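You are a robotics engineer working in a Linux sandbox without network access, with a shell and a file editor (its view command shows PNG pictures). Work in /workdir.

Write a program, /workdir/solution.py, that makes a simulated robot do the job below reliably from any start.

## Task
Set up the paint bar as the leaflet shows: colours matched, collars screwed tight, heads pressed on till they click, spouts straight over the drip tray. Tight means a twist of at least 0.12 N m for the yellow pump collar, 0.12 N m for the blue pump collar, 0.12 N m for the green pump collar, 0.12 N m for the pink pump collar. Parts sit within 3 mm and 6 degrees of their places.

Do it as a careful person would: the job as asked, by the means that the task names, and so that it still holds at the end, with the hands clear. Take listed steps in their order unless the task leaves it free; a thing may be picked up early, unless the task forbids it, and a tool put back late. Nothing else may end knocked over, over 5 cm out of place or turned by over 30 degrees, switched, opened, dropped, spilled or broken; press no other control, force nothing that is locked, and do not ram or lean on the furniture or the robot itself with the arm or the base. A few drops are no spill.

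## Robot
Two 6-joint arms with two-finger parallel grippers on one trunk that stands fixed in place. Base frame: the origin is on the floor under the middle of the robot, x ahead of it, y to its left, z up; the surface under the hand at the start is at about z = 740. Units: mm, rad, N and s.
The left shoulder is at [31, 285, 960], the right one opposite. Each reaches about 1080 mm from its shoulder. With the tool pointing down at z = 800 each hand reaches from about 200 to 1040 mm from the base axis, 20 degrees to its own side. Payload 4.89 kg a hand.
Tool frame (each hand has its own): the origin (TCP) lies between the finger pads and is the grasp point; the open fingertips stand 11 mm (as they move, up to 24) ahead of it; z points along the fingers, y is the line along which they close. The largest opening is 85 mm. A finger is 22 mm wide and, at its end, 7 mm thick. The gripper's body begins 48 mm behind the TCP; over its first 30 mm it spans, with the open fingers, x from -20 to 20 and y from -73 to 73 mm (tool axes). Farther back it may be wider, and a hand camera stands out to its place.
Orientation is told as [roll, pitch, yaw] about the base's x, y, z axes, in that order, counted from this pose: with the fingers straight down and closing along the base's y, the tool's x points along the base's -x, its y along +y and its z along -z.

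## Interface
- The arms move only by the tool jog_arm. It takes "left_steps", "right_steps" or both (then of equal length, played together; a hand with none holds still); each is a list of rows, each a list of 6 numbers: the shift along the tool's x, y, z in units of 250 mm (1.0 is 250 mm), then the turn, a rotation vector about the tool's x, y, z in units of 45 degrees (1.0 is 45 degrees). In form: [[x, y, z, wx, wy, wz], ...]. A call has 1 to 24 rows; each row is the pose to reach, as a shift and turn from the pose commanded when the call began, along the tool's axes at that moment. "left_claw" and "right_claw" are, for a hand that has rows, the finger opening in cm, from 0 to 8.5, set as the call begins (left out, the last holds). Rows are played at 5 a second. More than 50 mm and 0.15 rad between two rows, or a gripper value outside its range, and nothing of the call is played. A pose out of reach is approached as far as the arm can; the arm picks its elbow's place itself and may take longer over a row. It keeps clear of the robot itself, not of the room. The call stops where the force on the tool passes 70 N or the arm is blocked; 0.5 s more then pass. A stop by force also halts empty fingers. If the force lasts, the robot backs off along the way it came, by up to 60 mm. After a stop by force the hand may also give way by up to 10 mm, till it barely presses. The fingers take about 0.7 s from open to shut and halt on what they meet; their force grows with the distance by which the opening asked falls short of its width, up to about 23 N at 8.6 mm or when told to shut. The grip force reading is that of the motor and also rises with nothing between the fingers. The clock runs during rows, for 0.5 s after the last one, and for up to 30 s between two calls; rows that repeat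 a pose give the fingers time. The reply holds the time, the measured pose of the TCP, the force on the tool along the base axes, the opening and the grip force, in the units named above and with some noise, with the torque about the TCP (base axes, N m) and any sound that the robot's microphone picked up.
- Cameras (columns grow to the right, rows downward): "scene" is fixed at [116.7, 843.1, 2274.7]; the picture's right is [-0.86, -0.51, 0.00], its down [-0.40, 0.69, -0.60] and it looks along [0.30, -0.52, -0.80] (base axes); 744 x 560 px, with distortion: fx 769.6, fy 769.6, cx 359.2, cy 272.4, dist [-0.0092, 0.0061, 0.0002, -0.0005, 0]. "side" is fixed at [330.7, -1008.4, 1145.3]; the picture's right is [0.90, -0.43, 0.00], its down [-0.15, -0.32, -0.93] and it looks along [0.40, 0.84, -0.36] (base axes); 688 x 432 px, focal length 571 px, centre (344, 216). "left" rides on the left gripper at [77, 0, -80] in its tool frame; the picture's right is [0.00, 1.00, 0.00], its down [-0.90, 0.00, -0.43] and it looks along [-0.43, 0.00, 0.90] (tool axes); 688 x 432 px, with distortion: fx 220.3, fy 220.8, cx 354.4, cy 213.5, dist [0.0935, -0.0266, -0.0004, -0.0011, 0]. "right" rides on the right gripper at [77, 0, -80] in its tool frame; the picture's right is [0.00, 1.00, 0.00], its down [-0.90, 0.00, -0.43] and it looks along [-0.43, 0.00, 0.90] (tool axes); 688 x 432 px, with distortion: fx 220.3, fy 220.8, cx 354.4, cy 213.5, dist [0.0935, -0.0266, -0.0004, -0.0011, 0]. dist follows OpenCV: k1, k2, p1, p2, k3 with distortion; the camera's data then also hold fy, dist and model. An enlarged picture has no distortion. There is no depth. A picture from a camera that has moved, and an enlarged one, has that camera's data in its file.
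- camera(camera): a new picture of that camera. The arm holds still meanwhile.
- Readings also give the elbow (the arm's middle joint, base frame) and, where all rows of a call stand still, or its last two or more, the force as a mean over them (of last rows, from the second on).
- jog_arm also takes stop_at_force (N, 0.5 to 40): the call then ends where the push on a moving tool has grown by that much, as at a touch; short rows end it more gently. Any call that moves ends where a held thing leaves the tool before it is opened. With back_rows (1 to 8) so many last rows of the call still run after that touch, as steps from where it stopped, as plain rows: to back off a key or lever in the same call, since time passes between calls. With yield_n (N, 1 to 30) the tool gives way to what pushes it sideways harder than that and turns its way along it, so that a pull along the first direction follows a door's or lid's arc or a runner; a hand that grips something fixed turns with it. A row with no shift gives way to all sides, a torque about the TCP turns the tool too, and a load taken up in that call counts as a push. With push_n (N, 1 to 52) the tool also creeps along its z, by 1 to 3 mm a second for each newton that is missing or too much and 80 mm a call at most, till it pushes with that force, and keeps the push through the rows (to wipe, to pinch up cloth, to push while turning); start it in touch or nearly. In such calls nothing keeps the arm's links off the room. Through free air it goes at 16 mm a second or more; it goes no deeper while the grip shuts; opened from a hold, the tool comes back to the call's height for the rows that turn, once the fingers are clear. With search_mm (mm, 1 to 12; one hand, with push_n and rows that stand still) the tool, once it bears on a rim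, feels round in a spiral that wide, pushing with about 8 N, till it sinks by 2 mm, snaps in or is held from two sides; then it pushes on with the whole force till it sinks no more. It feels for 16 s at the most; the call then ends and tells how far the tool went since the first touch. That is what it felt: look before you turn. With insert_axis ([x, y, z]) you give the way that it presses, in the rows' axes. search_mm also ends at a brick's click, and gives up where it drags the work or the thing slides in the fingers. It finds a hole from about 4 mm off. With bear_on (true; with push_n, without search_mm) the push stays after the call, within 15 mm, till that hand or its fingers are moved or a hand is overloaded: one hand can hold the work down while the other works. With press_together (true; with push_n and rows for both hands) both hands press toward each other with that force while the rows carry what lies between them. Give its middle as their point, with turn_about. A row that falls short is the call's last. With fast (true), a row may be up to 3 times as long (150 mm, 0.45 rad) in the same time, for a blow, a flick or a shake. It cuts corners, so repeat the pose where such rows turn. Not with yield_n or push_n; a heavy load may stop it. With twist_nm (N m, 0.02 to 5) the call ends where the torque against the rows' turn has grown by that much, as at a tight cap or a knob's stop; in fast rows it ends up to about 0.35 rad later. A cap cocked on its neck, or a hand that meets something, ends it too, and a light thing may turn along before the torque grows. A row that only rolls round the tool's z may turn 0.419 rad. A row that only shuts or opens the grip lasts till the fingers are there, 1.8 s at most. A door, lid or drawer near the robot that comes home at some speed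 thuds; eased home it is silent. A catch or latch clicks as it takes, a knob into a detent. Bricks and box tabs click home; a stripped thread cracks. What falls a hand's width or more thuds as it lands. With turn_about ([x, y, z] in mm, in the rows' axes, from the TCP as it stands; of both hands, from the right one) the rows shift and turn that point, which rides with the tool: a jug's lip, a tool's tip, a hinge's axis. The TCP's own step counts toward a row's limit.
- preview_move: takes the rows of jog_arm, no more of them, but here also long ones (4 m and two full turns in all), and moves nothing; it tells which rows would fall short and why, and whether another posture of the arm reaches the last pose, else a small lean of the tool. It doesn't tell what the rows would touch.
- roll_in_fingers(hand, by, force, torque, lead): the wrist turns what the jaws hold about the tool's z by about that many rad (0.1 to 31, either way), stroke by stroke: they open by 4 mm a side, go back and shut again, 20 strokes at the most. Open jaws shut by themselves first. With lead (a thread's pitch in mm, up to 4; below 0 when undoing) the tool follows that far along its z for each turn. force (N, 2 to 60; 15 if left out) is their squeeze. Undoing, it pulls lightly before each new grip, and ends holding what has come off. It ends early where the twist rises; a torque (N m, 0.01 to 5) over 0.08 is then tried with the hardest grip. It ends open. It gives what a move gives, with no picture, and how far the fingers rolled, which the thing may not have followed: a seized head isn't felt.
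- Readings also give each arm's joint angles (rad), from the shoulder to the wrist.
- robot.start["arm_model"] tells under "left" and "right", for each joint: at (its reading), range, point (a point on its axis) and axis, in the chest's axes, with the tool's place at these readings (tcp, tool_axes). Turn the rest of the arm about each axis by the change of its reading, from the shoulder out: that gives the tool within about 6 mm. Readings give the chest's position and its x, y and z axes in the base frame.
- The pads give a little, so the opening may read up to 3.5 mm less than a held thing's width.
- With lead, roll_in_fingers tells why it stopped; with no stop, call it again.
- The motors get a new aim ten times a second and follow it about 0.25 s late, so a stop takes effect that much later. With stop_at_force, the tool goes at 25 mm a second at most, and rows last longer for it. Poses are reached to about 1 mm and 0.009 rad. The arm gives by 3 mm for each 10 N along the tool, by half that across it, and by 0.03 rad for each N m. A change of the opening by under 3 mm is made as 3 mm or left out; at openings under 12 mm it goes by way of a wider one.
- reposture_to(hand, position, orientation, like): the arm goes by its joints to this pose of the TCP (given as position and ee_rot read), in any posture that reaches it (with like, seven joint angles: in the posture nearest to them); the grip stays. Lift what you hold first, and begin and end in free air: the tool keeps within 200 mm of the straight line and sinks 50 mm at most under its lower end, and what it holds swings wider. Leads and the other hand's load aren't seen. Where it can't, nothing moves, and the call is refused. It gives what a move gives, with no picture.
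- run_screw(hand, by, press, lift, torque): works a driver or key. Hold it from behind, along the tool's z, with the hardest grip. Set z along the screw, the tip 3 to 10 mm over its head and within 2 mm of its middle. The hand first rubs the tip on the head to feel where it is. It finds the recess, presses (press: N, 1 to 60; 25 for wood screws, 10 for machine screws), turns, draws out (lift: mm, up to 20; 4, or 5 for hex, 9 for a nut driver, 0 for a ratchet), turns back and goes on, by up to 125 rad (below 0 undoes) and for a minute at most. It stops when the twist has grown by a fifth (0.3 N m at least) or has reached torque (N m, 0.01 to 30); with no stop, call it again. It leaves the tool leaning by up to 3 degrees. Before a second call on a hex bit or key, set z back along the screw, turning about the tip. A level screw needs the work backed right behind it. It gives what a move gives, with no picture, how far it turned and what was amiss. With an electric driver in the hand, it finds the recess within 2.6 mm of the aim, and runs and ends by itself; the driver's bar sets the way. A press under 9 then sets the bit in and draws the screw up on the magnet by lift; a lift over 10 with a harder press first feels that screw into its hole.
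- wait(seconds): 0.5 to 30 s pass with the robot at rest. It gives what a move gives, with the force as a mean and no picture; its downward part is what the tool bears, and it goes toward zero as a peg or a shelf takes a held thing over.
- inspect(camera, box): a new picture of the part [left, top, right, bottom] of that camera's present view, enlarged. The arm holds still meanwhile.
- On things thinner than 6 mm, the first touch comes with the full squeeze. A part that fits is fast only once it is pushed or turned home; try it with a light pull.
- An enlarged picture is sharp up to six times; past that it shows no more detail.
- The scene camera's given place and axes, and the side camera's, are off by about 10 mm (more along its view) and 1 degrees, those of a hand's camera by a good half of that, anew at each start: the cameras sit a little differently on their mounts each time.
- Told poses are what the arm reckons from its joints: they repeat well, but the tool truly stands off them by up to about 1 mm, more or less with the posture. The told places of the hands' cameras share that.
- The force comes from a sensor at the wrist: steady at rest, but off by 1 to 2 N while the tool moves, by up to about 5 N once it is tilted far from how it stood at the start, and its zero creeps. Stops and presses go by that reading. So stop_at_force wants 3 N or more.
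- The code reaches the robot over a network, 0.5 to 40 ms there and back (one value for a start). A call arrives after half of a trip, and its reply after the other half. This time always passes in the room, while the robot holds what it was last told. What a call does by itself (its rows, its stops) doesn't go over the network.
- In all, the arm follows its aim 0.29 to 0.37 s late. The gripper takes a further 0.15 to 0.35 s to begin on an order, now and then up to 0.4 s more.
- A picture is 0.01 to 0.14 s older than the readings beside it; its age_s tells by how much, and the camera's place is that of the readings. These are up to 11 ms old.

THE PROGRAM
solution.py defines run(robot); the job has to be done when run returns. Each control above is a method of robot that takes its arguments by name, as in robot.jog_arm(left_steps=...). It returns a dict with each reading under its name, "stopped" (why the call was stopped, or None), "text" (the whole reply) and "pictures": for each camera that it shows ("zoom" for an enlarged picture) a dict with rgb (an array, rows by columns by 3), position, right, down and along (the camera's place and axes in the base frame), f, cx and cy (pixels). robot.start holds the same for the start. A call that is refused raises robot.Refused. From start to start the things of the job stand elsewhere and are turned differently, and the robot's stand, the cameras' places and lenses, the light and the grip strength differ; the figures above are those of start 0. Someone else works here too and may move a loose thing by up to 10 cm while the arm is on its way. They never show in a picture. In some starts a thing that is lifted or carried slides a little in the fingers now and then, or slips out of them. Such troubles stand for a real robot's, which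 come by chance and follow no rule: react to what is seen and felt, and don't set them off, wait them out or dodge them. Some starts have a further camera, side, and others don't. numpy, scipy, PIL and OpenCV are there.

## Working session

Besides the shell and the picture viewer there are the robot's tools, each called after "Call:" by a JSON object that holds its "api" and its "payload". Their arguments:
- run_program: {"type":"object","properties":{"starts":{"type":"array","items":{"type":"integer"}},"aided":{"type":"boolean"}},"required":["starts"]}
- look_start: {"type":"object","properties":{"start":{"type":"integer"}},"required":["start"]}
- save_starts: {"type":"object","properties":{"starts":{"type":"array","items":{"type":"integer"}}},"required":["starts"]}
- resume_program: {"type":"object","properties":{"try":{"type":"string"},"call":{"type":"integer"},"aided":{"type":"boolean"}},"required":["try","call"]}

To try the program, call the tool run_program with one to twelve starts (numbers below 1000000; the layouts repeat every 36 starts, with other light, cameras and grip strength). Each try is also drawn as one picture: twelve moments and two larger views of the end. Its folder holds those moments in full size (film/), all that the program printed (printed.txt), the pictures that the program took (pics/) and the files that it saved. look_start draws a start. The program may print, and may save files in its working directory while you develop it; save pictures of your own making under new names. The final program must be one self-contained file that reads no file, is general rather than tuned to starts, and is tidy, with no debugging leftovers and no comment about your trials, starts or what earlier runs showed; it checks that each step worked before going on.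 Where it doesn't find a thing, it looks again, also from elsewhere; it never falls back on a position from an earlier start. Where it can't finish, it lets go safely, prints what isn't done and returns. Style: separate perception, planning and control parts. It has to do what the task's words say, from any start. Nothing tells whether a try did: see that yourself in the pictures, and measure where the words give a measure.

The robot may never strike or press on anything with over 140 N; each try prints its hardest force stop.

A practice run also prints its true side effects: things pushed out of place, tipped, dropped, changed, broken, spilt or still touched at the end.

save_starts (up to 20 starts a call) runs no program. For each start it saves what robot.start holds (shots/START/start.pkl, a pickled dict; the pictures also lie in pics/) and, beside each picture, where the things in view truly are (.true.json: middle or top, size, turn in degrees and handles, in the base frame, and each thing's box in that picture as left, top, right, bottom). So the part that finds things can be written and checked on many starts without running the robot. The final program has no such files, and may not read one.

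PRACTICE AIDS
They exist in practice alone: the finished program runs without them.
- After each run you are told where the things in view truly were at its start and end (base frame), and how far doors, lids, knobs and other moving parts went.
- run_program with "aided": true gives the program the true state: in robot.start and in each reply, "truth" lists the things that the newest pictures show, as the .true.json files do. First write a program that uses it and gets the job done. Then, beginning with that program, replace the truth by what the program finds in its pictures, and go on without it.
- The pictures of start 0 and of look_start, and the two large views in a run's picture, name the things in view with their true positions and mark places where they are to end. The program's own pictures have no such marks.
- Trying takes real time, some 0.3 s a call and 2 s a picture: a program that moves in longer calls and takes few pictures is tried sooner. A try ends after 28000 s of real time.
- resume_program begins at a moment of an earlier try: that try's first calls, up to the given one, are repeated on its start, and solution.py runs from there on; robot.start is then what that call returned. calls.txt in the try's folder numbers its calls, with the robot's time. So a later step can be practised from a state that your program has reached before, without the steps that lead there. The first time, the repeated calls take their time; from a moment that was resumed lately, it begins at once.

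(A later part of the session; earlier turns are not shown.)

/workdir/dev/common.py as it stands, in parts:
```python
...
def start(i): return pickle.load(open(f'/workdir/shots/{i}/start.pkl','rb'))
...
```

View /workdir/view/a.png

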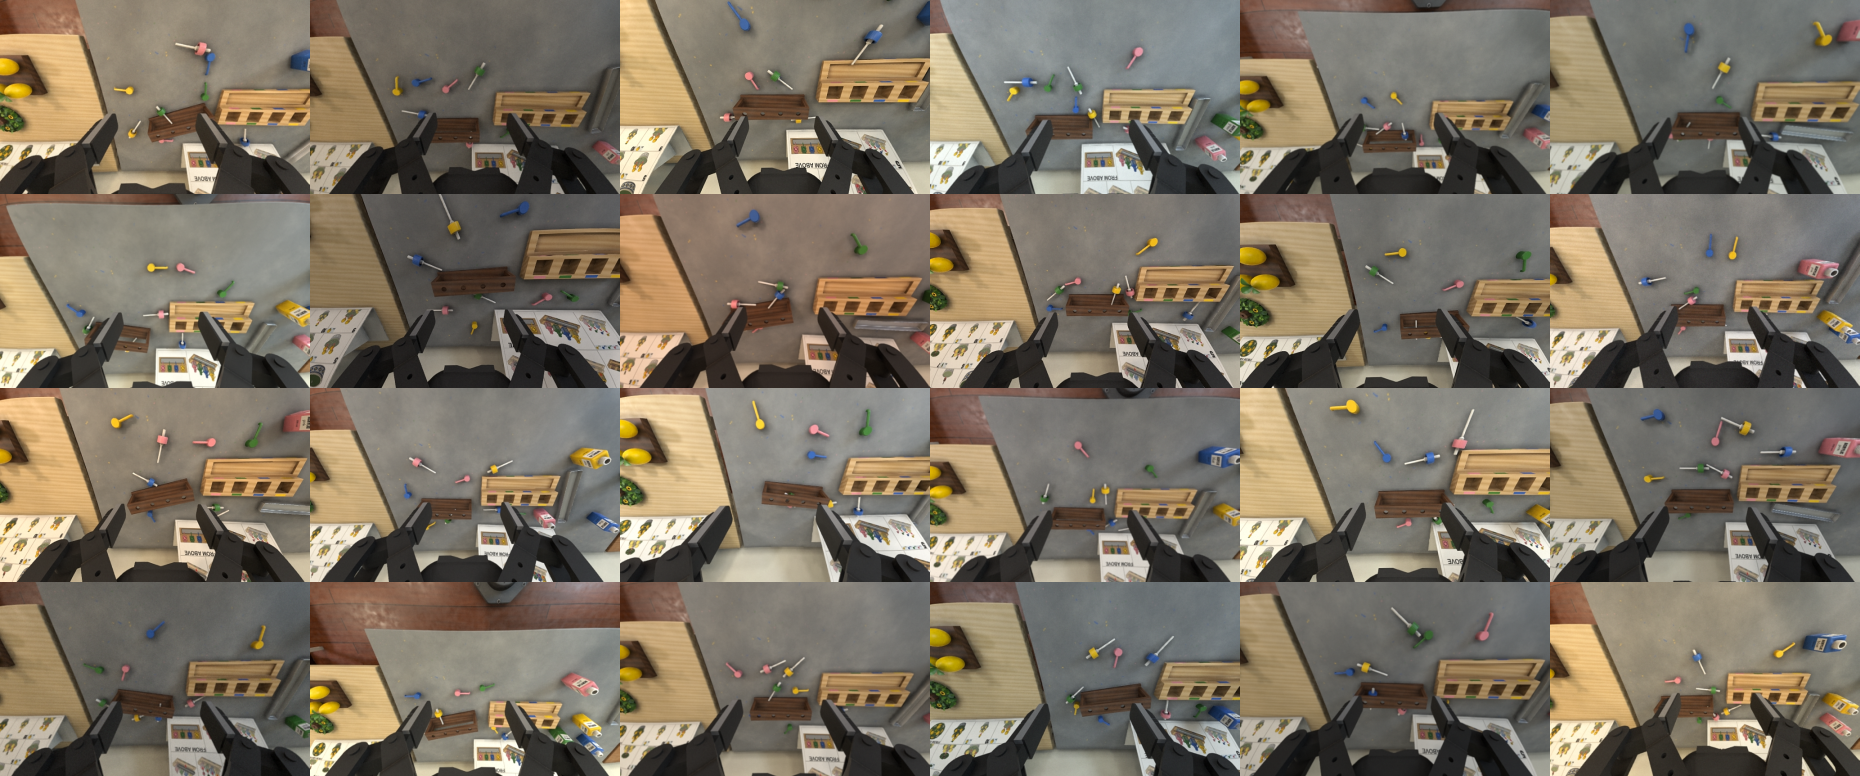

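View /workdir/view/b.png

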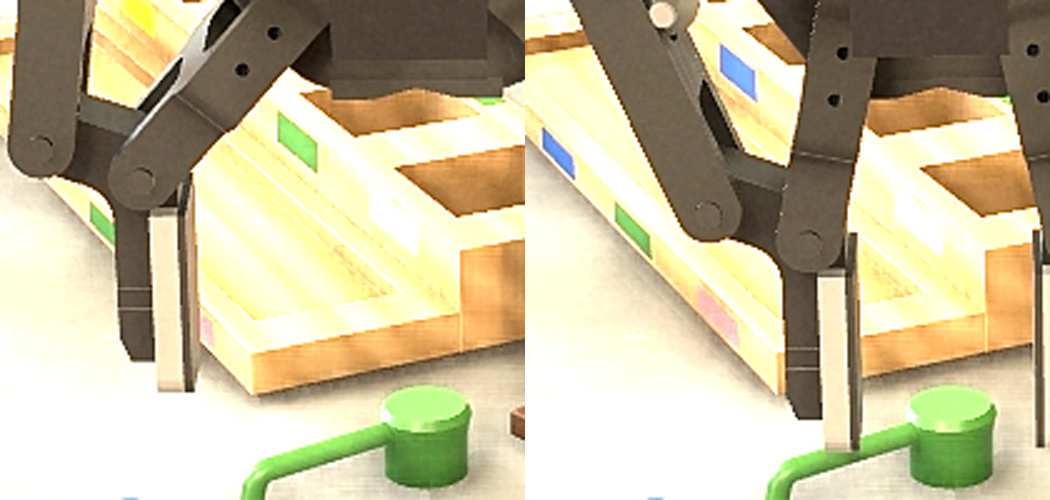

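```bash
cd /workdir && ls dev && wc -l dev/*.py && cat dev/common.py dev/xlib.py dev/xlib2.py
```

```text
col.py
common.py
e1.py
e2.py
e3.py
e4.py
g1.py
g2.py
g3.py
geo.py
he_left0.npy
he_right0.npy
last.py
maps.py
xlib.py
xlib2.py
   32 dev/col.py
   17 dev/common.py
   34 dev/e1.py
   31 dev/e2.py
   15 dev/e3.py
   27 dev/e4.py
   43 dev/g1.py
   73 dev/g2.py
   28 dev/g3.py
   32 dev/geo.py
    6 dev/last.py
   30 dev/maps.py
   50 dev/xlib.py
   27 dev/xlib2.py
  445 total
import pickle, json, glob, numpy as np, cv2
def truth(i):
    th={}
    for f in glob.glob(f'/workdir/shots/{i}/pics/*.true.json'):
        for t in json.load(open(f))['things']: th[t['name']]=t
    return th
def start(i): return pickle.load(open(f'/workdir/shots/{i}/start.pkl','rb'))
def montage(ims,cols,scale=1.0):
    ims=[cv2.resize(i,None,fx=scale,fy=scale,interpolation=cv2.INTER_AREA) if scale!=1 else i for i in ims]
    h=max(i.shape[0] for i in ims); w=max(i.shape[1] for i in ims)
    rows=(len(ims)+cols-1)//cols
    out=np.zeros((rows*h,cols*w,3),np.uint8)
    for k,i in enumerate(ims):
        if i.ndim==2: i=np.dstack([i]*3)
        out[k//cols*h:k//cols*h+i.shape[0],k%cols*w:k%cols*w+i.shape[1]]=i
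    return out
def save(name,rgb): cv2.imwrite('/workdir/view/'+name,np.ascontiguousarray(rgb[...,::-1]) if rgb.ndim==3 else rgb)
import numpy as np, pickle, time, json
from scipy.spatial.transform import Rotation as Rot
R0=np.diag([-1.,1.,-1.])
def tool_rot(yaw,tilt=0.,roll=0.):
    return Rot.from_euler('xyz',[np.radians(roll),-np.radians(tilt),np.radians(yaw)]).as_matrix()@R0
class X:
    def __init__(s,robot):
        s.r=robot; s.last=robot.start; s.log=[]
    def pose(s,h):
        return np.array(s.last[h+'_position']),Rot.from_euler('xyz',s.last[h+'_ee_rot']).as_matrix()@R0
    def call(s,name,**k):
        t=time.time()
        r=getattr(s.r,name)(**k)
        if 'left_position' in r: s.last=r
        s.dt=time.time()-t
        return r
    def brief(s,h,tag=''):
        r=s.last
        extra=[l for l in r['text'].split('\n') if not l.startswith(('left','right','chest','time'))]
        print(tag,'t',r['time'],'dt %.1f'%s.dt,h,r[h+'_position'],r[h+'_ee_rot'],'F',r[h+'_ft_force'],r.get(h+'_mean force'),'T',r[h+'_ft_torque'],'gap',r[h+'_finger_gap'],r[h+'_grasp_force'],'q',r[h+'_joint angles'],r['stopped'],extra)
    def move(s,h,p,R=None,claw=None,step=45.,hold=1,**k):
        for it in range(4):
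            p0,Ra=s.pose(h)
            if R is None: R=Ra
            d=Ra.T@(np.array(p,float)-p0); w=Rot.from_matrix(Ra.T@R).as_rotvec()
            n=max(1,int(np.ceil(max(np.linalg.norm(d)/step,np.linalg.norm(w)/0.14))))
            m=min(n,24-hold)
            rows=[list(np.r_[d*i/n/250,w*i/n/(np.pi/4)]) for i in range(1,m+1)]
            rows+=[rows[-1]]*hold
            a={h+'_steps':[[float(x) for x in r] for r in rows]}
            if claw is not None: a[h+'_claw']=claw/10
            r=s.call('jog_arm',**a,**k)
            if m==n or r['stopped']: return r
    def grip(s,h,mm,n=4):
        return s.call('jog_arm',**{h+'_steps':[[0]*6]*n,h+'_claw':mm/10})
    def pic(s,cam,tag='',box=None):
        r=s.call('camera',camera=cam) if box is None else s.call('inspect',camera=cam,box=[int(b) for b in box])
        p=r['pictures'][cam if box is None else 'zoom']
        s.log.append(dict(tag=tag,cam=cam,pic=p,box=box,read={k:v for k,v in s.last.items() if k not in('pictures','text','arm_model')},truth=r.get('truth')))
        return p
    def zoom_at(s,cam,P,half,tag='',ref=None):
        if ref is None:
            p0,R=s.pose(cam); c=p0+R@[77,0,-80]; A=np.array([R@[0,1,0],R@[-.9026,0,-.4303],R@[-.4303,0,.9026]]); f,cx,cy=220.3,354.4,213.5; W,H=688,432; k=(0.0935,-0.0266)
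        else:
            c=ref['position'];A=np.array([ref['right'],ref['down'],ref['along']]);f,cx,cy=ref['f'],ref['cx'],ref['cy'];H,W=ref['rgb'].shape[:2];k=(0,0)
        q=A@(np.array(P,float)-c); x=q[:2]/q[2]; r2=x@x; x=x*(1+k[0]*r2+k[1]*r2*r2)
        u,v=x*f+[cx,cy]; hh=max(half*f/q[2],H/12); hw=hh*W/H
        return s.pic(cam,tag,[max(0,u-hw),max(0,v-hh),min(W,u+hw),min(H,v+hh)])
    def dump(s,name='log.pkl'):
        pickle.dump(s.log,open(name,'wb'))
class Y(X):
    def __init__(s,robot):
        super().__init__(robot); s.cmd={h:s.pose(h) for h in('left','right')}
    def sync(s,h): s.cmd[h]=s.pose(h)
    def move(s,h,p,R=None,claw=None,step=45.,hold=1,**k):
        for it in range(6):
            p0,Ra=s.cmd[h]
            if R is None: R=Ra
            d=Ra.T@(np.array(p,float)-p0); w=Rot.from_matrix(Ra.T@R).as_rotvec()
            n=max(1,int(np.ceil(max(np.linalg.norm(d)/step,np.linalg.norm(w)/0.14))))
            m=min(n,24-hold)
            rows=[list(np.r_[d*i/n/250,w*i/n/(np.pi/4)]) for i in range(1,m+1)]
            rows+=[rows[-1]]*hold
            a={h+'_steps':[[float(x) for x in r] for r in rows]}
            if claw is not None: a[h+'_claw']=claw/10
            r=s.call('jog_arm',**a,**k)
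            s.cmd[h]=(p0+Ra@d*m/n,Ra@Rot.from_rotvec(w*m/n).as_matrix())
            if r['stopped'] or 'push_n' in k: s.sync(h)
            if m==n or r['stopped']: return r
    def brief(s,h,tag=''):
        r=s.last; p,R=s.pose(h); cp,cR=s.cmd[h]
        extra=[l for l in r['text'].split('\n') if not l.startswith(('left','right','chest','time'))]
        print(tag,'t',r['time'],r[h+'_position'],r[h+'_ee_rot'],'err',(p-cp).round(1),(Rot.from_matrix(R@cR.T).as_rotvec()*1000).round(),'F',r.get(h+'_mean force',r[h+'_ft_force']),'T',r[h+'_ft_torque'],'gap',r[h+'_finger_gap'],r[h+'_grasp_force'],extra or '')
    def tr(s,name):
        r=s.call('camera',camera='side')
        for t in r['truth']:
            if name in t['name']: print('   ',t['name'],t['centre'],t['yaw'],t['tilt'],t['foot_top_z'],{k:v for k,v in t.items() if k not in('name','centre','size','yaw','tilt','foot_top_z','box')} or '')
```

```bash
cd /workdir && cat dev/geo.py && cat dev/g3.py | head -120; python -c "
import pickle
s=pickle.load(open('shots/0/start.pkl','rb'))
print(s.keys())
import json
print(json.dumps(s['arm_model'],default=lambda o:o.tolist())[:3000])
"
```

```text
from common import *
from scipy.spatial.transform import Rotation as Rot
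from scipy.optimize import least_squares
from scipy.ndimage import map_coordinates, gaussian_filter1d
class Cam:
    def __init__(s,p,he=np.zeros(6)):
        s.rgb=p['rgb']; s.f=p['f']; s.c0=np.array(p['position']); s.A0=np.array([p['right'],p['down'],p['along']]); s.pp=np.array([p['cx'],p['cy']]); s.he=he
        u,_,vt=np.linalg.svd(s.A0); s.A0=u@vt
        s.img=s.rgb.astype(np.float32)
    def pose(s,he=None):
        he=s.he if he is None else he
        return s.c0+s.A0.T@he[:3], Rot.from_rotvec(he[3:]).as_matrix()@s.A0
    def proj(s,P,he=None):
        c,A=s.pose(he); q=(P-c)@A.T
        return q[...,:2]/q[...,2:]*s.f+s.pp
    def ray(s,uv):
        c,A=s.pose(); d=np.r_[(np.array(uv,float)-s.pp)/s.f,1]@A; return c,d/np.linalg.norm(d)
    def onz(s,uv,z):
        c,d=s.ray(uv); return c+d*(z-c[2])/d[2]
def search(cam,uv,n,rad):
    t=np.arange(-rad-2,rad+2.01,0.5)
    pts=uv[:,None]+n[:,None]*t[None,:,None]
    tan=np.stack([-n[:,1],n[:,0]],1)
    prof=sum(cv2.remap(cam.img,(pts+tan[:,None]*k).astype(np.float32),None,cv2.INTER_LINEAR) for k in(-2,-1,0,1,2))/5
    g=np.linalg.norm(gaussian_filter1d(prof,1.5,axis=1,order=1),axis=2)*2
    g[:,:4]=0;g[:,-4:]=0
    k=np.argmax(g*np.exp(-0.5*(t/rad/1.2)**2),1); k=np.clip(k,1,len(t)-2); i=np.arange(len(k))
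    a,b,c=g[i,k-1],g[i,k],g[i,k+1]
    off=t[k]+0.5*np.clip(0.5*(a-c)/np.minimum(a-2*b+c,-1e-6),-1,1)
    H,W=cam.img.shape[:2]
    ok=(uv[:,0]>3)&(uv[:,0]<W-4)&(uv[:,1]>3)&(uv[:,1]<H-4)&(b>3)
    return off,ok
from g2 import *
pts={'stem':{21:(828-688,636-433),22:(336,1224-866),23:(943-688,1173-866)},'tip':{21:(1213-688,634-433),23:(1139-688,912-866)},
'top':{24:(476,222),25:(1019-688,342),26:(477,674-433)},
'h1':{27:(784-688,668-433),28:(110,1145-866)},'h2':{27:(945-688,667-433),28:(261,1146-866),29:(1025-688,1171-866)},'h3':{27:(1106-688,666-433),28:(414,1145-866),29:(1024-688,1019-866)},'h4':{27:(1267-688,666-433),28:(567,1145-866)},
'tb1':{27:(709-688,725-433),28:(49,1177-866)},'tb2':{27:(1347-688,723-433),28:(629,1177-866)},'bf1':{27:(762-688,544-433),28:(51,961-866)},'bf2':{27:(1292-688,541-433),28:(629,959-866)}}
N=list(pts); x0=np.concatenate([np.zeros(6)]+[C[list(pts[n])[0]].onz(list(pts[n].values())[0],780) for n in N])
def res(x):
    P=dict(zip(N,x[6:].reshape(-1,3)))
    return np.concatenate([C[k].proj(P[n],x[:6])-uv for n in N for k,uv in pts[n].items()]+[[(P['top'][2]-760.5)*5,(P['h2'][2]-820)*5]])
s=least_squares(res,x0,x_scale='jac'); print(s.x[:6].round(4),np.abs(s.fun).max()); P=dict(zip(N,s.x[6:].reshape(-1,3)))
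Rh=Rot.from_euler('z',np.radians(-71)).as_matrix()
for n in N: print(n,P[n].round(1),((P[n]-[772,-364,740])@Rh).round(1))
he=s.x[:6]
for k in C:
    if L[k]['cam']=='right': C[k].he=he
for k,uv,z in[(28,(1,1093-866),812),(28,(1,1106-866),820),(28,(55,952-866),740),(28,(68,985-866),748),(28,(86,985-866),748),(27,(765-688,668-433),820),(27,(806-688,668-433),820)]: print(uv,((C[k].onz(uv,z)-[772,-364,740])@Rh).round(1))
d=dict(h0=he[0],h1=he[1],h2=he[2],h3=he[3],h4=he[4],h5=he[5],x=830,y=-557,z=755.5,yaw=np.radians(59),tilt=np.radians(88),cr=16.5,c0=15,c1=37,sr=4.5,br=6.5,b0=10,b1=7,tr=3,t0=-55,ch=1.2,
         hx=637,hy=-582,hyaw=np.radians(-6),r0=11,r1=12,z1=16,z2=18.5,r2=10.8,H=20.5,spr=3,sz0=15.5,sz1=14,sl=54,tl=56.5,tz=7,zk=13)
m=(P['stem']+P['tip'])/2; a=P['stem']-P['tip']; d.update(x=m[0],y=m[1],z=m[2],yaw=np.arctan2(a[0],-a[1]),hx=P['top'][0],hy=P['top'][1])
def model(x,ci):
    g=dict(zip(d,x)); G=type('G',(),g)
    if ci<3:
        P=[lathe([(G.cr,G.c0),(G.cr,G.c1-G.ch),(G.cr-G.ch,G.c1)]),lathe([(G.sr,G.c1),(G.sr,54),(G.sr-1,55)]),lathe([(G.br,G.c0+8),(G.br,G.b0),(G.tr+.5,G.b1)]),lathe([(G.tr,G.b1),(G.tr,G.t0+.8),(G.tr-.8,G.t0)])]
        return [place(V,[G.x,G.y,G.z],[G.tilt,0,G.yaw]) for V in P],x[:6],lambda i:[j for j in range(4) if j!=i]
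    P=[lathe([(G.r0,0),(G.r0,G.zk)]),lathe([(G.r0,G.zk),(G.r1,G.z1),(G.r1,G.z2),(G.r2,G.H)]),np.r_[ball([0,-8,G.sz0],G.spr),ball([0,-G.sl,G.sz1],G.spr)],np.r_[ball([0,-G.sl,G.sz1],G.spr),ring(G.spr*.9,0)+[0,-G.tl,G.tz]]]
    return [place(V,[G.hx,G.hy,740],[0,0,G.hyaw]) for V in P],x[:6],lambda i:[j for j in range(4) if j!=i]
x0=np.array(list(d.values()),float); w=np.full(len(x0),1.); w[:3]=3; w[3:6]=1000; w[[list(d).index(k) for k in('cr','r1','t0','H')]]=30
x=fit([C[k] for k in range(21,27)],model,x0,list(d),x0,w,rads=(8,8,6,5,3,2,2),out='f3.png'); np.save('he_right0.npy',x[:6])
dict_keys(['stopped', 'text', 'time', 'left_position', 'left_ee_rot', 'left_ft_force', 'left_ft_torque', 'left_finger_gap', 'left_grasp_force', 'left_joint angles', 'left_elbow', 'right_position', 'right_ee_rot', 'right_ft_force', 'right_ft_torque', 'right_finger_gap', 'right_grasp_force', 'right_joint angles', 'right_elbow', 'chest position', 'chest axes', 'pictures', 'arm_model'])
{"left": {"at": [0.21502, 0.22864, 0.0, 1.55509, 1.78442, 1.57062, 0.21468], "range": [[-2.96706, 2.96706], [-1.65806, 1.95477], [0.0, 0.0], [0.03491, 2.86234], [-1.15192, 4.76475], [-2.96706, 2.96706], [-3.05433, 3.05433]], "point": [[60.0, 420.0, 0.0], [30.6, 285.2, 0.0], [30.6, 285.2, 0.0], [152.6, 392.6, 413.9], [527.0, 310.9, 331.1], [499.9, 186.8, 331.1], [597.6, 165.4, 231.1]], "axis": [[0.0, 0.0, -1.0], [0.2133, 0.977, 0.0], [0.0, 0.0, 0.0], [0.2133, 0.977, 0.0], [-0.2133, -0.977, 0.0], [0.977, -0.2133, 0.0006], [-0.0006, 0.0002, 1.0]], "slides": [false, false, false, false, false, false, false], "tcp": [597.7, 165.4, 89.1], "tool_axes": [[-1.0, 0.0003, -0.0006], [0.0003, 1.0, -0.0002], [0.0006, -0.0002, -1.0]]}, "right": {"at": [-0.3194, 0.02688, 0.0, 1.83329, 1.85947, 1.57149, -0.32114], "range": [[-2.96706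, 2.96706], [-1.65806, 1.95477], [0.0, 0.0], [0.03491, 2.86234], [-1.15192, 4.76475], [-2.96706, 2.96706], [-3.05433, 3.05433]], "point": [[60.0, -420.0, 0.0], [103.3, -289.0, 0.0], [103.3, -289.0, 0.0], [73.1, -417.0, 424.8], [429.8, -534.9, 313.0], [469.6, -414.4, 313.0], [564.5, -445.8, 212.9]], "axis": [[0.0, 0.0, 1.0], [0.314, 0.9494, 0.0], [0.0, 0.0, 0.0], [0.314, 0.9494, 0.0], [-0.314, -0.9494, 0.0], [-0.9494, 0.314, 0.0008], [-0.0009, -0.0004, -1.0]], "slides": [false, false, false, false, false, false, false], "tcp": [564.4, -445.9, 70.8], "tool_axes": [[-1.0, -0.0017, 0.0009], [-0.0017, 1.0, -0.0004], [-0.0009, -0.0004, -1.0]]}}
```

View /workdir/start0/pics/000_scene.png

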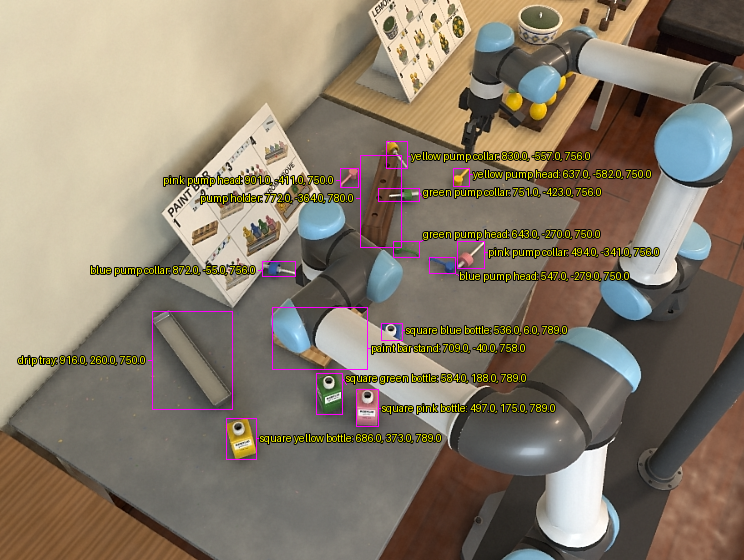

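```bash
cd /workdir && cat dev/g2.py && cat dev/maps.py && ls view runs && cat shots/0/pics/*scene*.true.json | head -c 1500; python -c "
import sys; sys.path.insert(0,'dev')
from common import *
for i in range(0,36,3):
    s=start(i); print(i,list(s['pictures']),s['chest position'],s['left_position'],s['right_position'],s['left_ee_rot'], s['arm_model']['left']['point'][0], s['pictures']['left']['f'], s['pictures']['left'].get('dist'), s['pictures']['left']['rgb'].shape)
"
```

```text
from geo import *
L=pickle.load(open('../runs/004_start0/log.pkl','rb'))
heL=np.load('he_left0.npy')
C={k:Cam(L[k]['pic'],heL if L[k]['cam']=='left' else np.zeros(6)) for k in range(30)}
def ring(r,z,n=48):
    a=np.arange(n)*2*np.pi/n; return np.stack([r*np.cos(a),r*np.sin(a),np.full(n,z)],1)
def lathe(prof): return np.concatenate([ring(r,z) for r,z in prof])
def rrect(hx,hy,r,z):
    a=np.linspace(0,np.pi/2,6)
    return np.concatenate([np.stack([sx*(hx-r)+r*np.cos(a+k*np.pi/2),sy*(hy-r)+r*np.sin(a+k*np.pi/2),np.full(6,z)],1) for k,(sx,sy) in enumerate([(1,1),(-1,1),(-1,-1),(1,-1)])])
def ball(c,r):
    return np.concatenate([ring(r*np.cos(a),r*np.sin(a),16) for a in np.linspace(-1.4,1.4,9)])+c
def fit(cams,model,x,names,x0,w,rads=(10,6,4,3,2,2),out='f.png'):
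    # model(x)-> (list of pieces in world, he, group ids)
    for rad in rads:
        obs=[]; ims=[]
        for ci,c in enumerate(cams):
            pieces,he,hides=model(x,ci); polys=[]; S=[]
            for V in pieces:
                uv=c.proj(V,he).astype(np.float32); h=cv2.convexHull(uv,returnPoints=False)[:,0]; polys.append((uv,h))
            im=cv2.resize(c.rgb,None,fx=1,fy=1).copy()
            for i,(uv,h) in enumerate(polys):
                a,b=h,np.roll(h,-1); ln=np.linalg.norm(uv[b]-uv[a],axis=1); cum=np.r_[0,np.cumsum(ln)]
                s=np.arange(0,cum[-1],5.); k=np.searchsorted(cum,s,'right')-1; t=(s-cum[k])/ln[k]
                p=uv[a[k]]*(1-t)[:,None]+uv[b[k]]*t[:,None]; d=(uv[b[k]]-uv[a[k]])/ln[k][:,None]; n=np.stack([d[:,1],-d[:,0]],1)
                # perspective-correct
                cc,A=c.pose(he); z=(pieces[i]-cc)@A[2]; t=t/z[b[k]]/(t/z[b[k]]+(1-t)/z[a[k]])
                off,ok=search(c,p,n,rad)
                for j in hides(i):
                    poly=polys[j][0][polys[j][1]]
                    ok&=np.array([cv2.pointPolygonTest(poly,tuple(map(float,q)),True)<-1.5 for q in p])
                S.append((i,a[k][ok],b[k][ok],t[ok],(p+n*off[:,None])[ok],n[ok]))
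                for q,o in zip(p[ok],off[ok]): cv2.circle(im,tuple(int(round(v)) for v in q),1,(0,255,0) if abs(o)<1 else (255,0,0),-1)
            obs.append(S); ims.append(im)
        def res(x):
            R=[]
            for ci,(c,S) in enumerate(zip(cams,obs)):
                pieces,he,_=model(x,ci)
                for i,a,b,t,u,n in S:
                    P=pieces[i][a]*(1-t)[:,None]+pieces[i][b]*t[:,None]
                    R.append(((c.proj(P,he)-u)*n).sum(1))
            return np.concatenate(R+[(x-x0)*w])
        s=least_squares(res,x,loss='soft_l1',f_scale=.4,x_scale='jac',max_nfev=15); x=s.x
    print('med',np.median(np.abs(s.fun)),{n:round(float(v),4 if abs(v)<.1 else 2) for n,v in zip(names,x)})
    save(out,montage(ims,3,0.9))
    return x
def place(V,p,e): return V@Rot.from_euler('xyz',e).as_matrix().T+p
if __name__=='__main__':
  # bottle
  d=dict(x=686,y=373,yaw=np.radians(140),hw=23,r=4,H=84,nr=12,nt=99,ni=8.5,rt=11)
  def model(x,ci):
    X,Y,yaw,hw,r,H,nr,nt,ni,rt=x
    body=np.concatenate([rrect(hw-r*(1-np.cos(a)),hw-r*(1-np.cos(a)),max(r*np.cos(a),.01),z) for a in(0,.4,.8,1.2,1.57) for z in(r-r*np.sin(a),H-r+r*np.sin(a))])
    P=[body,lathe([(nr,H+1),(nr,nt-1.5),(rt,nt)]),ring(ni,nt)]
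    return [place(V,[X,Y,740],[0,0,yaw]) for V in P],heL,lambda i:[1] if i==0 else []
  x0=np.array(list(d.values()),float); fit([C[k] for k in(12,13,14)],model,x0,list(d),x0,0.02,out='f1.png')
  d=dict(x=916,y=260,yaw=np.radians(158),hx=142,hy=23,r=5,H=20,bx=139,by=20)
  def model(x,ci):
    X,Y,yaw,hx,hy,r,H,bx,by=x
    P=[rrect(hx,hy,r,H),np.r_[rrect(hx,hy,r,H),rrect(bx,by,r,1.5)]]
    return [place(V,[X,Y,740],[0,0,yaw]) for V in P],heL,lambda i:[0] if i==1 else []
  x0=np.array(list(d.values()),float); fit([C[k] for k in range(15,21)],model,x0,list(d),x0,0.02,rads=(6,4,3,2,2),out='f2.png')
  d=dict(h0=0,h1=0,h2=0,h3=0,h4=0,h5=0,x=830,y=-557,z=755.5,yaw=np.radians(59),tilt=np.radians(88),cr=16.5,c0=15,c1=37,sr=4.5,br=6.5,b0=10,b1=7,tr=3,t0=-55,ch=1.2,
         hx=637,hy=-582,hyaw=np.radians(-6),r0=10.5,r1=12,z1=16,z2=18.5,r2=10.8,H=20.5,off=23.5,spr=3,sz0=15.5,sz1=14,sl=54,tl=56.5,tz=7)
  def model(x,ci):
    g=dict(zip(d,x)); G=type('G',(),g)
    if ci<3:
        P=[lathe([(G.cr,G.c0),(G.cr,G.c1-G.ch),(G.cr-G.ch,G.c1)]),lathe([(G.sr,G.c1),(G.sr,54),(G.sr-1,55)]),lathe([(G.br,G.c0),(G.br,G.b0),(G.tr+.5,G.b1)]),lathe([(G.tr,G.b1),(G.tr,G.t0+.8),(G.tr-.8,G.t0)])]
        return [place(V,[G.x,G.y,G.z],[G.tilt,0,G.yaw]) for V in P],x[:6],lambda i:[j for j in range(4) if j!=i]
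    P=[lathe([(G.r0,0),(G.r0,G.z1-3)]),lathe([(G.r0,G.z1-3),(G.r1,G.z1),(G.r1,G.z2),(G.r2,G.H)]),np.r_[ball([0,-8,G.sz0],G.spr),ball([0,-G.sl,G.sz1],G.spr)],np.r_[ball([0,-G.sl,G.sz1],G.spr),ring(G.spr*.9,0)+[0,-G.tl,G.tz]]]
    return [place(V+[0,23.5,0],[G.hx,G.hy,740],[0,0,G.hyaw]) for V in P],x[:6],lambda i:[j for j in range(4) if j!=i]
  x0=np.array(list(d.values()),float); w=np.full(len(x0),.05); w[[8,11,25,19]]=5
  x=fit([C[k] for k in range(21,27)],model,x0,list(d),x0,w,rads=(40,30,20,12,8,5,3,2,2),out='f3.png'); np.save('he_right0.npy',x[:6])
from common import *
COL={'yellow':(230,200,0),'blue':(30,80,220),'green':(20,150,40),'pink':(255,120,170)}
def draw(i,sc=0.42):
    th=truth(i)
    im=np.full((int(800*sc),int(1400*sc),3),235,np.uint8)
    P=lambda x,y:(int((650-y)*sc),int((1150-x)*sc))
    for n,t in th.items():
        c=np.array(t['centre'][:2]);a=np.radians(t['yaw']);u=np.array([np.cos(a),np.sin(a)]);v=np.array([-u[1],u[0]])
        col=next((COL[k] for k in COL if k in n),(90,60,30))
        sx,sy=t['size'][:2]
        if 'collar' in n: sx,sy=8,110; cv2.circle(im,P(*c),3,col,-1)
        pts=np.array([P(*(c+u*sx/2*p+v*sy/2*q)) for p,q in((1,1),(1,-1),(-1,-1),(-1,1))])
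        cv2.polylines(im,[pts],True,col,1,cv2.LINE_AA)
    for x in range(400,1101,100): cv2.putText(im,str(x),(0,P(x,0)[1]),0,0.3,(0,0,0))
    cv2.putText(im,str(i),(40,20),0,0.7,(0,0,0),2)
    cv2.rectangle(im,(0,0),(im.shape[1]-1,im.shape[0]-1),(0,0,0))
    return im
if __name__=='__main__':
    for k in range(3): save(f'maps{k}.png',montage([draw(i) for i in range(k*12,k*12+12)],3))
    import collections
    D=collections.defaultdict(list)
    for i in range(36):
        for n,t in truth(i).items():
            k=n.split()[-1]; D[k].append(t['centre']+[t['tilt']])
    for k,v in D.items():
        v=np.array(v); print(k,v.min(0),v.max(0))
    for i in range(36):
        for n,t in truth(i).items():
            if 'collar' in n and (t['centre'][2]>757 or abs(t['tilt']-89)>3): print(i,t)
            if 'collar' not in n and t['tilt']: print(i,t)
runs:
002_start0
004_start0
005_start0
006_start0
007_start0

view:
a.png
b.png
c.png
d.png
e.png
f.png
f1.png
f2.png
f3.png
maps0.png
maps1.png
maps2.png
scenes0.png
scenes1.png
scenes2.png
{"time_s": 0.0, "things": [{"name": "drip tray", "centre": [916.0, 260.0, 750.0], "size": [284.0, 46.0, 20.0], "yaw": 158.0, "tilt": 0, "foot_top_z": [740.0, 760.0], "box": [152, 311, 232, 409]}, {"name": "square yellow bottle", "centre": [686.0, 373.0, 789.0], "size": [46.0, 46.0, 99.0], "yaw": 140.0, "tilt": 0, "foot_top_z": [740.0, 839.0], "box": [226, 418, 256, 459]}, {"name": "square blue bottle", "centre": [536.0, 6.0, 789.0], "size": [46.0, 46.0, 99.0], "yaw": 24.0, "tilt": 0, "foot_top_z": [740.0, 839.0], "box": [381, 323, 402, 340]}, {"name": "square green bottle", "centre": [584.0, 188.0, 789.0], "size": [46.0, 46.0, 99.0], "yaw": 142.0, "tilt": 0, "foot_top_z": [740.0, 839.0], "box": [316, 373, 342, 414]}, {"name": "square pink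 bottle", "centre": [497.0, 175.0, 789.0], "size": [46.0, 46.0, 99.0], "yaw": -153.0, "tilt": 0, "foot_top_z": [740.0, 839.0], "box": [356, 389, 378, 426]}, {"name": "yellow pump collar", "centre": [830.0, -557.0, 756.0], "size": [33.0, 33.0, 110.0], "yaw": 59.0, "tilt": 88, "foot_top_z": [734.0, 777.0], "box": [386, 141, 407, 168]}, {"name": "yellow pump head", "centre": [637.0, -582.0, 750.0], "size": [24.0, 71.0, 20.0], "yaw": -6.0, "tilt": 0, "foot_top_z": [740.0, 761.0], "box": [453, 168, 469, 186]}, {"name": "blue pump collar", "centre": [872.0, -55.0, 756.0], "size": [33.0, 33.0, 110.0], "yaw": 105.0, "tilt": 88, "foot_top_z": [734.0, 777.0], "box": [262, 261, 295, 276]}, {"name": "blue pump head", "centre": [547.0, -279.0, 750.0], "si0 ['scene', 'right', 'left', 'side'] [-0.2, -0.2, 960.0] [597.9, 165.2, 1049.2] [564.4, -445.7, 1031.1] [0.0, 0.0, 0.0] [60.0, 420.0, 0.0] 220.3 [ 0.0935 -0.0266 -0.0004 -0.0011  0.    ] (432, 688, 3)
3 ['scene', 'right', 'left', 'side'] [-0.1, 0.2, 959.9] [598.0, 115.7, 1059.2] [570.1, -262.5, 1034.5] [0.0, 0.0, 0.0] [60.0, 420.0, 0.0] 220.3 [ 0.0935 -0.0266 -0.0004 -0.0011  0.    ] (432, 688, 3)
6 ['scene', 'right', 'left', 'side'] [-0.1, -0.0, 960.2] [553.3, 89.3, 1056.3] [537.6, -297.4, 1024.2] [0.0, -0.002, -0.002] [60.0, 420.0, 0.0] 220.3 [ 0.0935 -0.0266 -0.0004 -0.0011  0.    ] (432, 688, 3)
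9 ['scene', 'right', 'left', 'side'] [0.0, 0.1, 960.0] [595.1, 269.6, 1085.9] [581.6, -252.6, 1061.0] [0.0, 0.0, 0.0] [60.0, 420.0, 0.0] 220.3 [ 0.0935 -0.0266 -0.0004 -0.0011  0.    ] (432, 688, 3)
12 ['scene', 'right', 'left', 'side'] [-0.0, 0.0, 960.1] [581.0, 337.1, 1056.8] [593.5, -226.4, 1044.9] [0.0, 0.0, 0.0] [60.0, 420.0, 0.0] 220.3 [ 0.0935 -0.0266 -0.0004 -0.0011  0.    ] (432, 688, 3)
15 ['scene', 'right', 'left', 'side'] [-0.1, -0.0, 959.9] [550.3, 106.2, 1081.5] [505.5, -334.7, 1070.7] [0.0, 0.0, 0.0] [60.0, 420.0, 0.0] 220.3 [ 0.0935 -0.0266 -0.0004 -0.0011  0.    ] (432, 688, 3)
18 ['scene', 'right', 'left', 'side'] [-0.1, 0.1, 960.0] [642.6, 302.1, 1069.2] [603.5, -220.1, 1052.8] [0.0, 0.0, 0.0] [60.0, 420.0, 0.0] 220.3 [ 0.0935 -0.0266 -0.0004 -0.0011  0.    ] (432, 688, 3)
21 ['scene', 'right', 'left', 'side'] [0.3, 0.1, 959.9] [551.4, 98.0, 1024.5] [651.2, -474.4, 1031.5] [0.0, 0.0, 0.0] [60.0, 420.0, 0.0] 220.3 [ 0.0935 -0.0266 -0.0004 -0.0011  0.    ] (432, 688, 3)
24 ['scene', 'right', 'left', 'side'] [-0.1, -0.2, 960.3] [646.2, 213.2, 999.4] [606.4, -218.5, 991.0] [0.0, 0.0, 0.0] [60.0, 420.0, 0.0] 220.3 [ 0.0935 -0.0266 -0.0004 -0.0011  0.    ] (432, 688, 3)
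27 ['scene', 'right', 'left', 'side'] [0.0, -0.0, 960.0] [546.7, 121.2, 1010.5] [500.1, -349.0, 1044.6] [0.0, 0.0, -0.002] [60.0, 420.0, 0.0] 220.3 [ 0.0935 -0.0266 -0.0004 -0.0011  0.    ] (432, 688, 3)
30 ['scene', 'right', 'left', 'side'] [0.1, -0.3, 960.0] [597.1, 201.6, 987.5] [662.4, -373.7, 1058.9] [0.0, 0.0, 0.0] [60.0, 420.0, 0.0] 220.3 [ 0.0935 -0.0266 -0.0004 -0.0011  0.    ] (432, 688, 3)
33 ['scene', 'right', 'left', 'side'] [0.1, -0.1, 959.9] [529.8, 183.2, 1092.6] [666.5, -359.2, 1006.8] [0.0, 0.0, 0.0] [60.0, 420.0, 0.0] 220.3 [ 0.0935 -0.0266 -0.0004 -0.0011  0.    ] (432, 688, 3)
```

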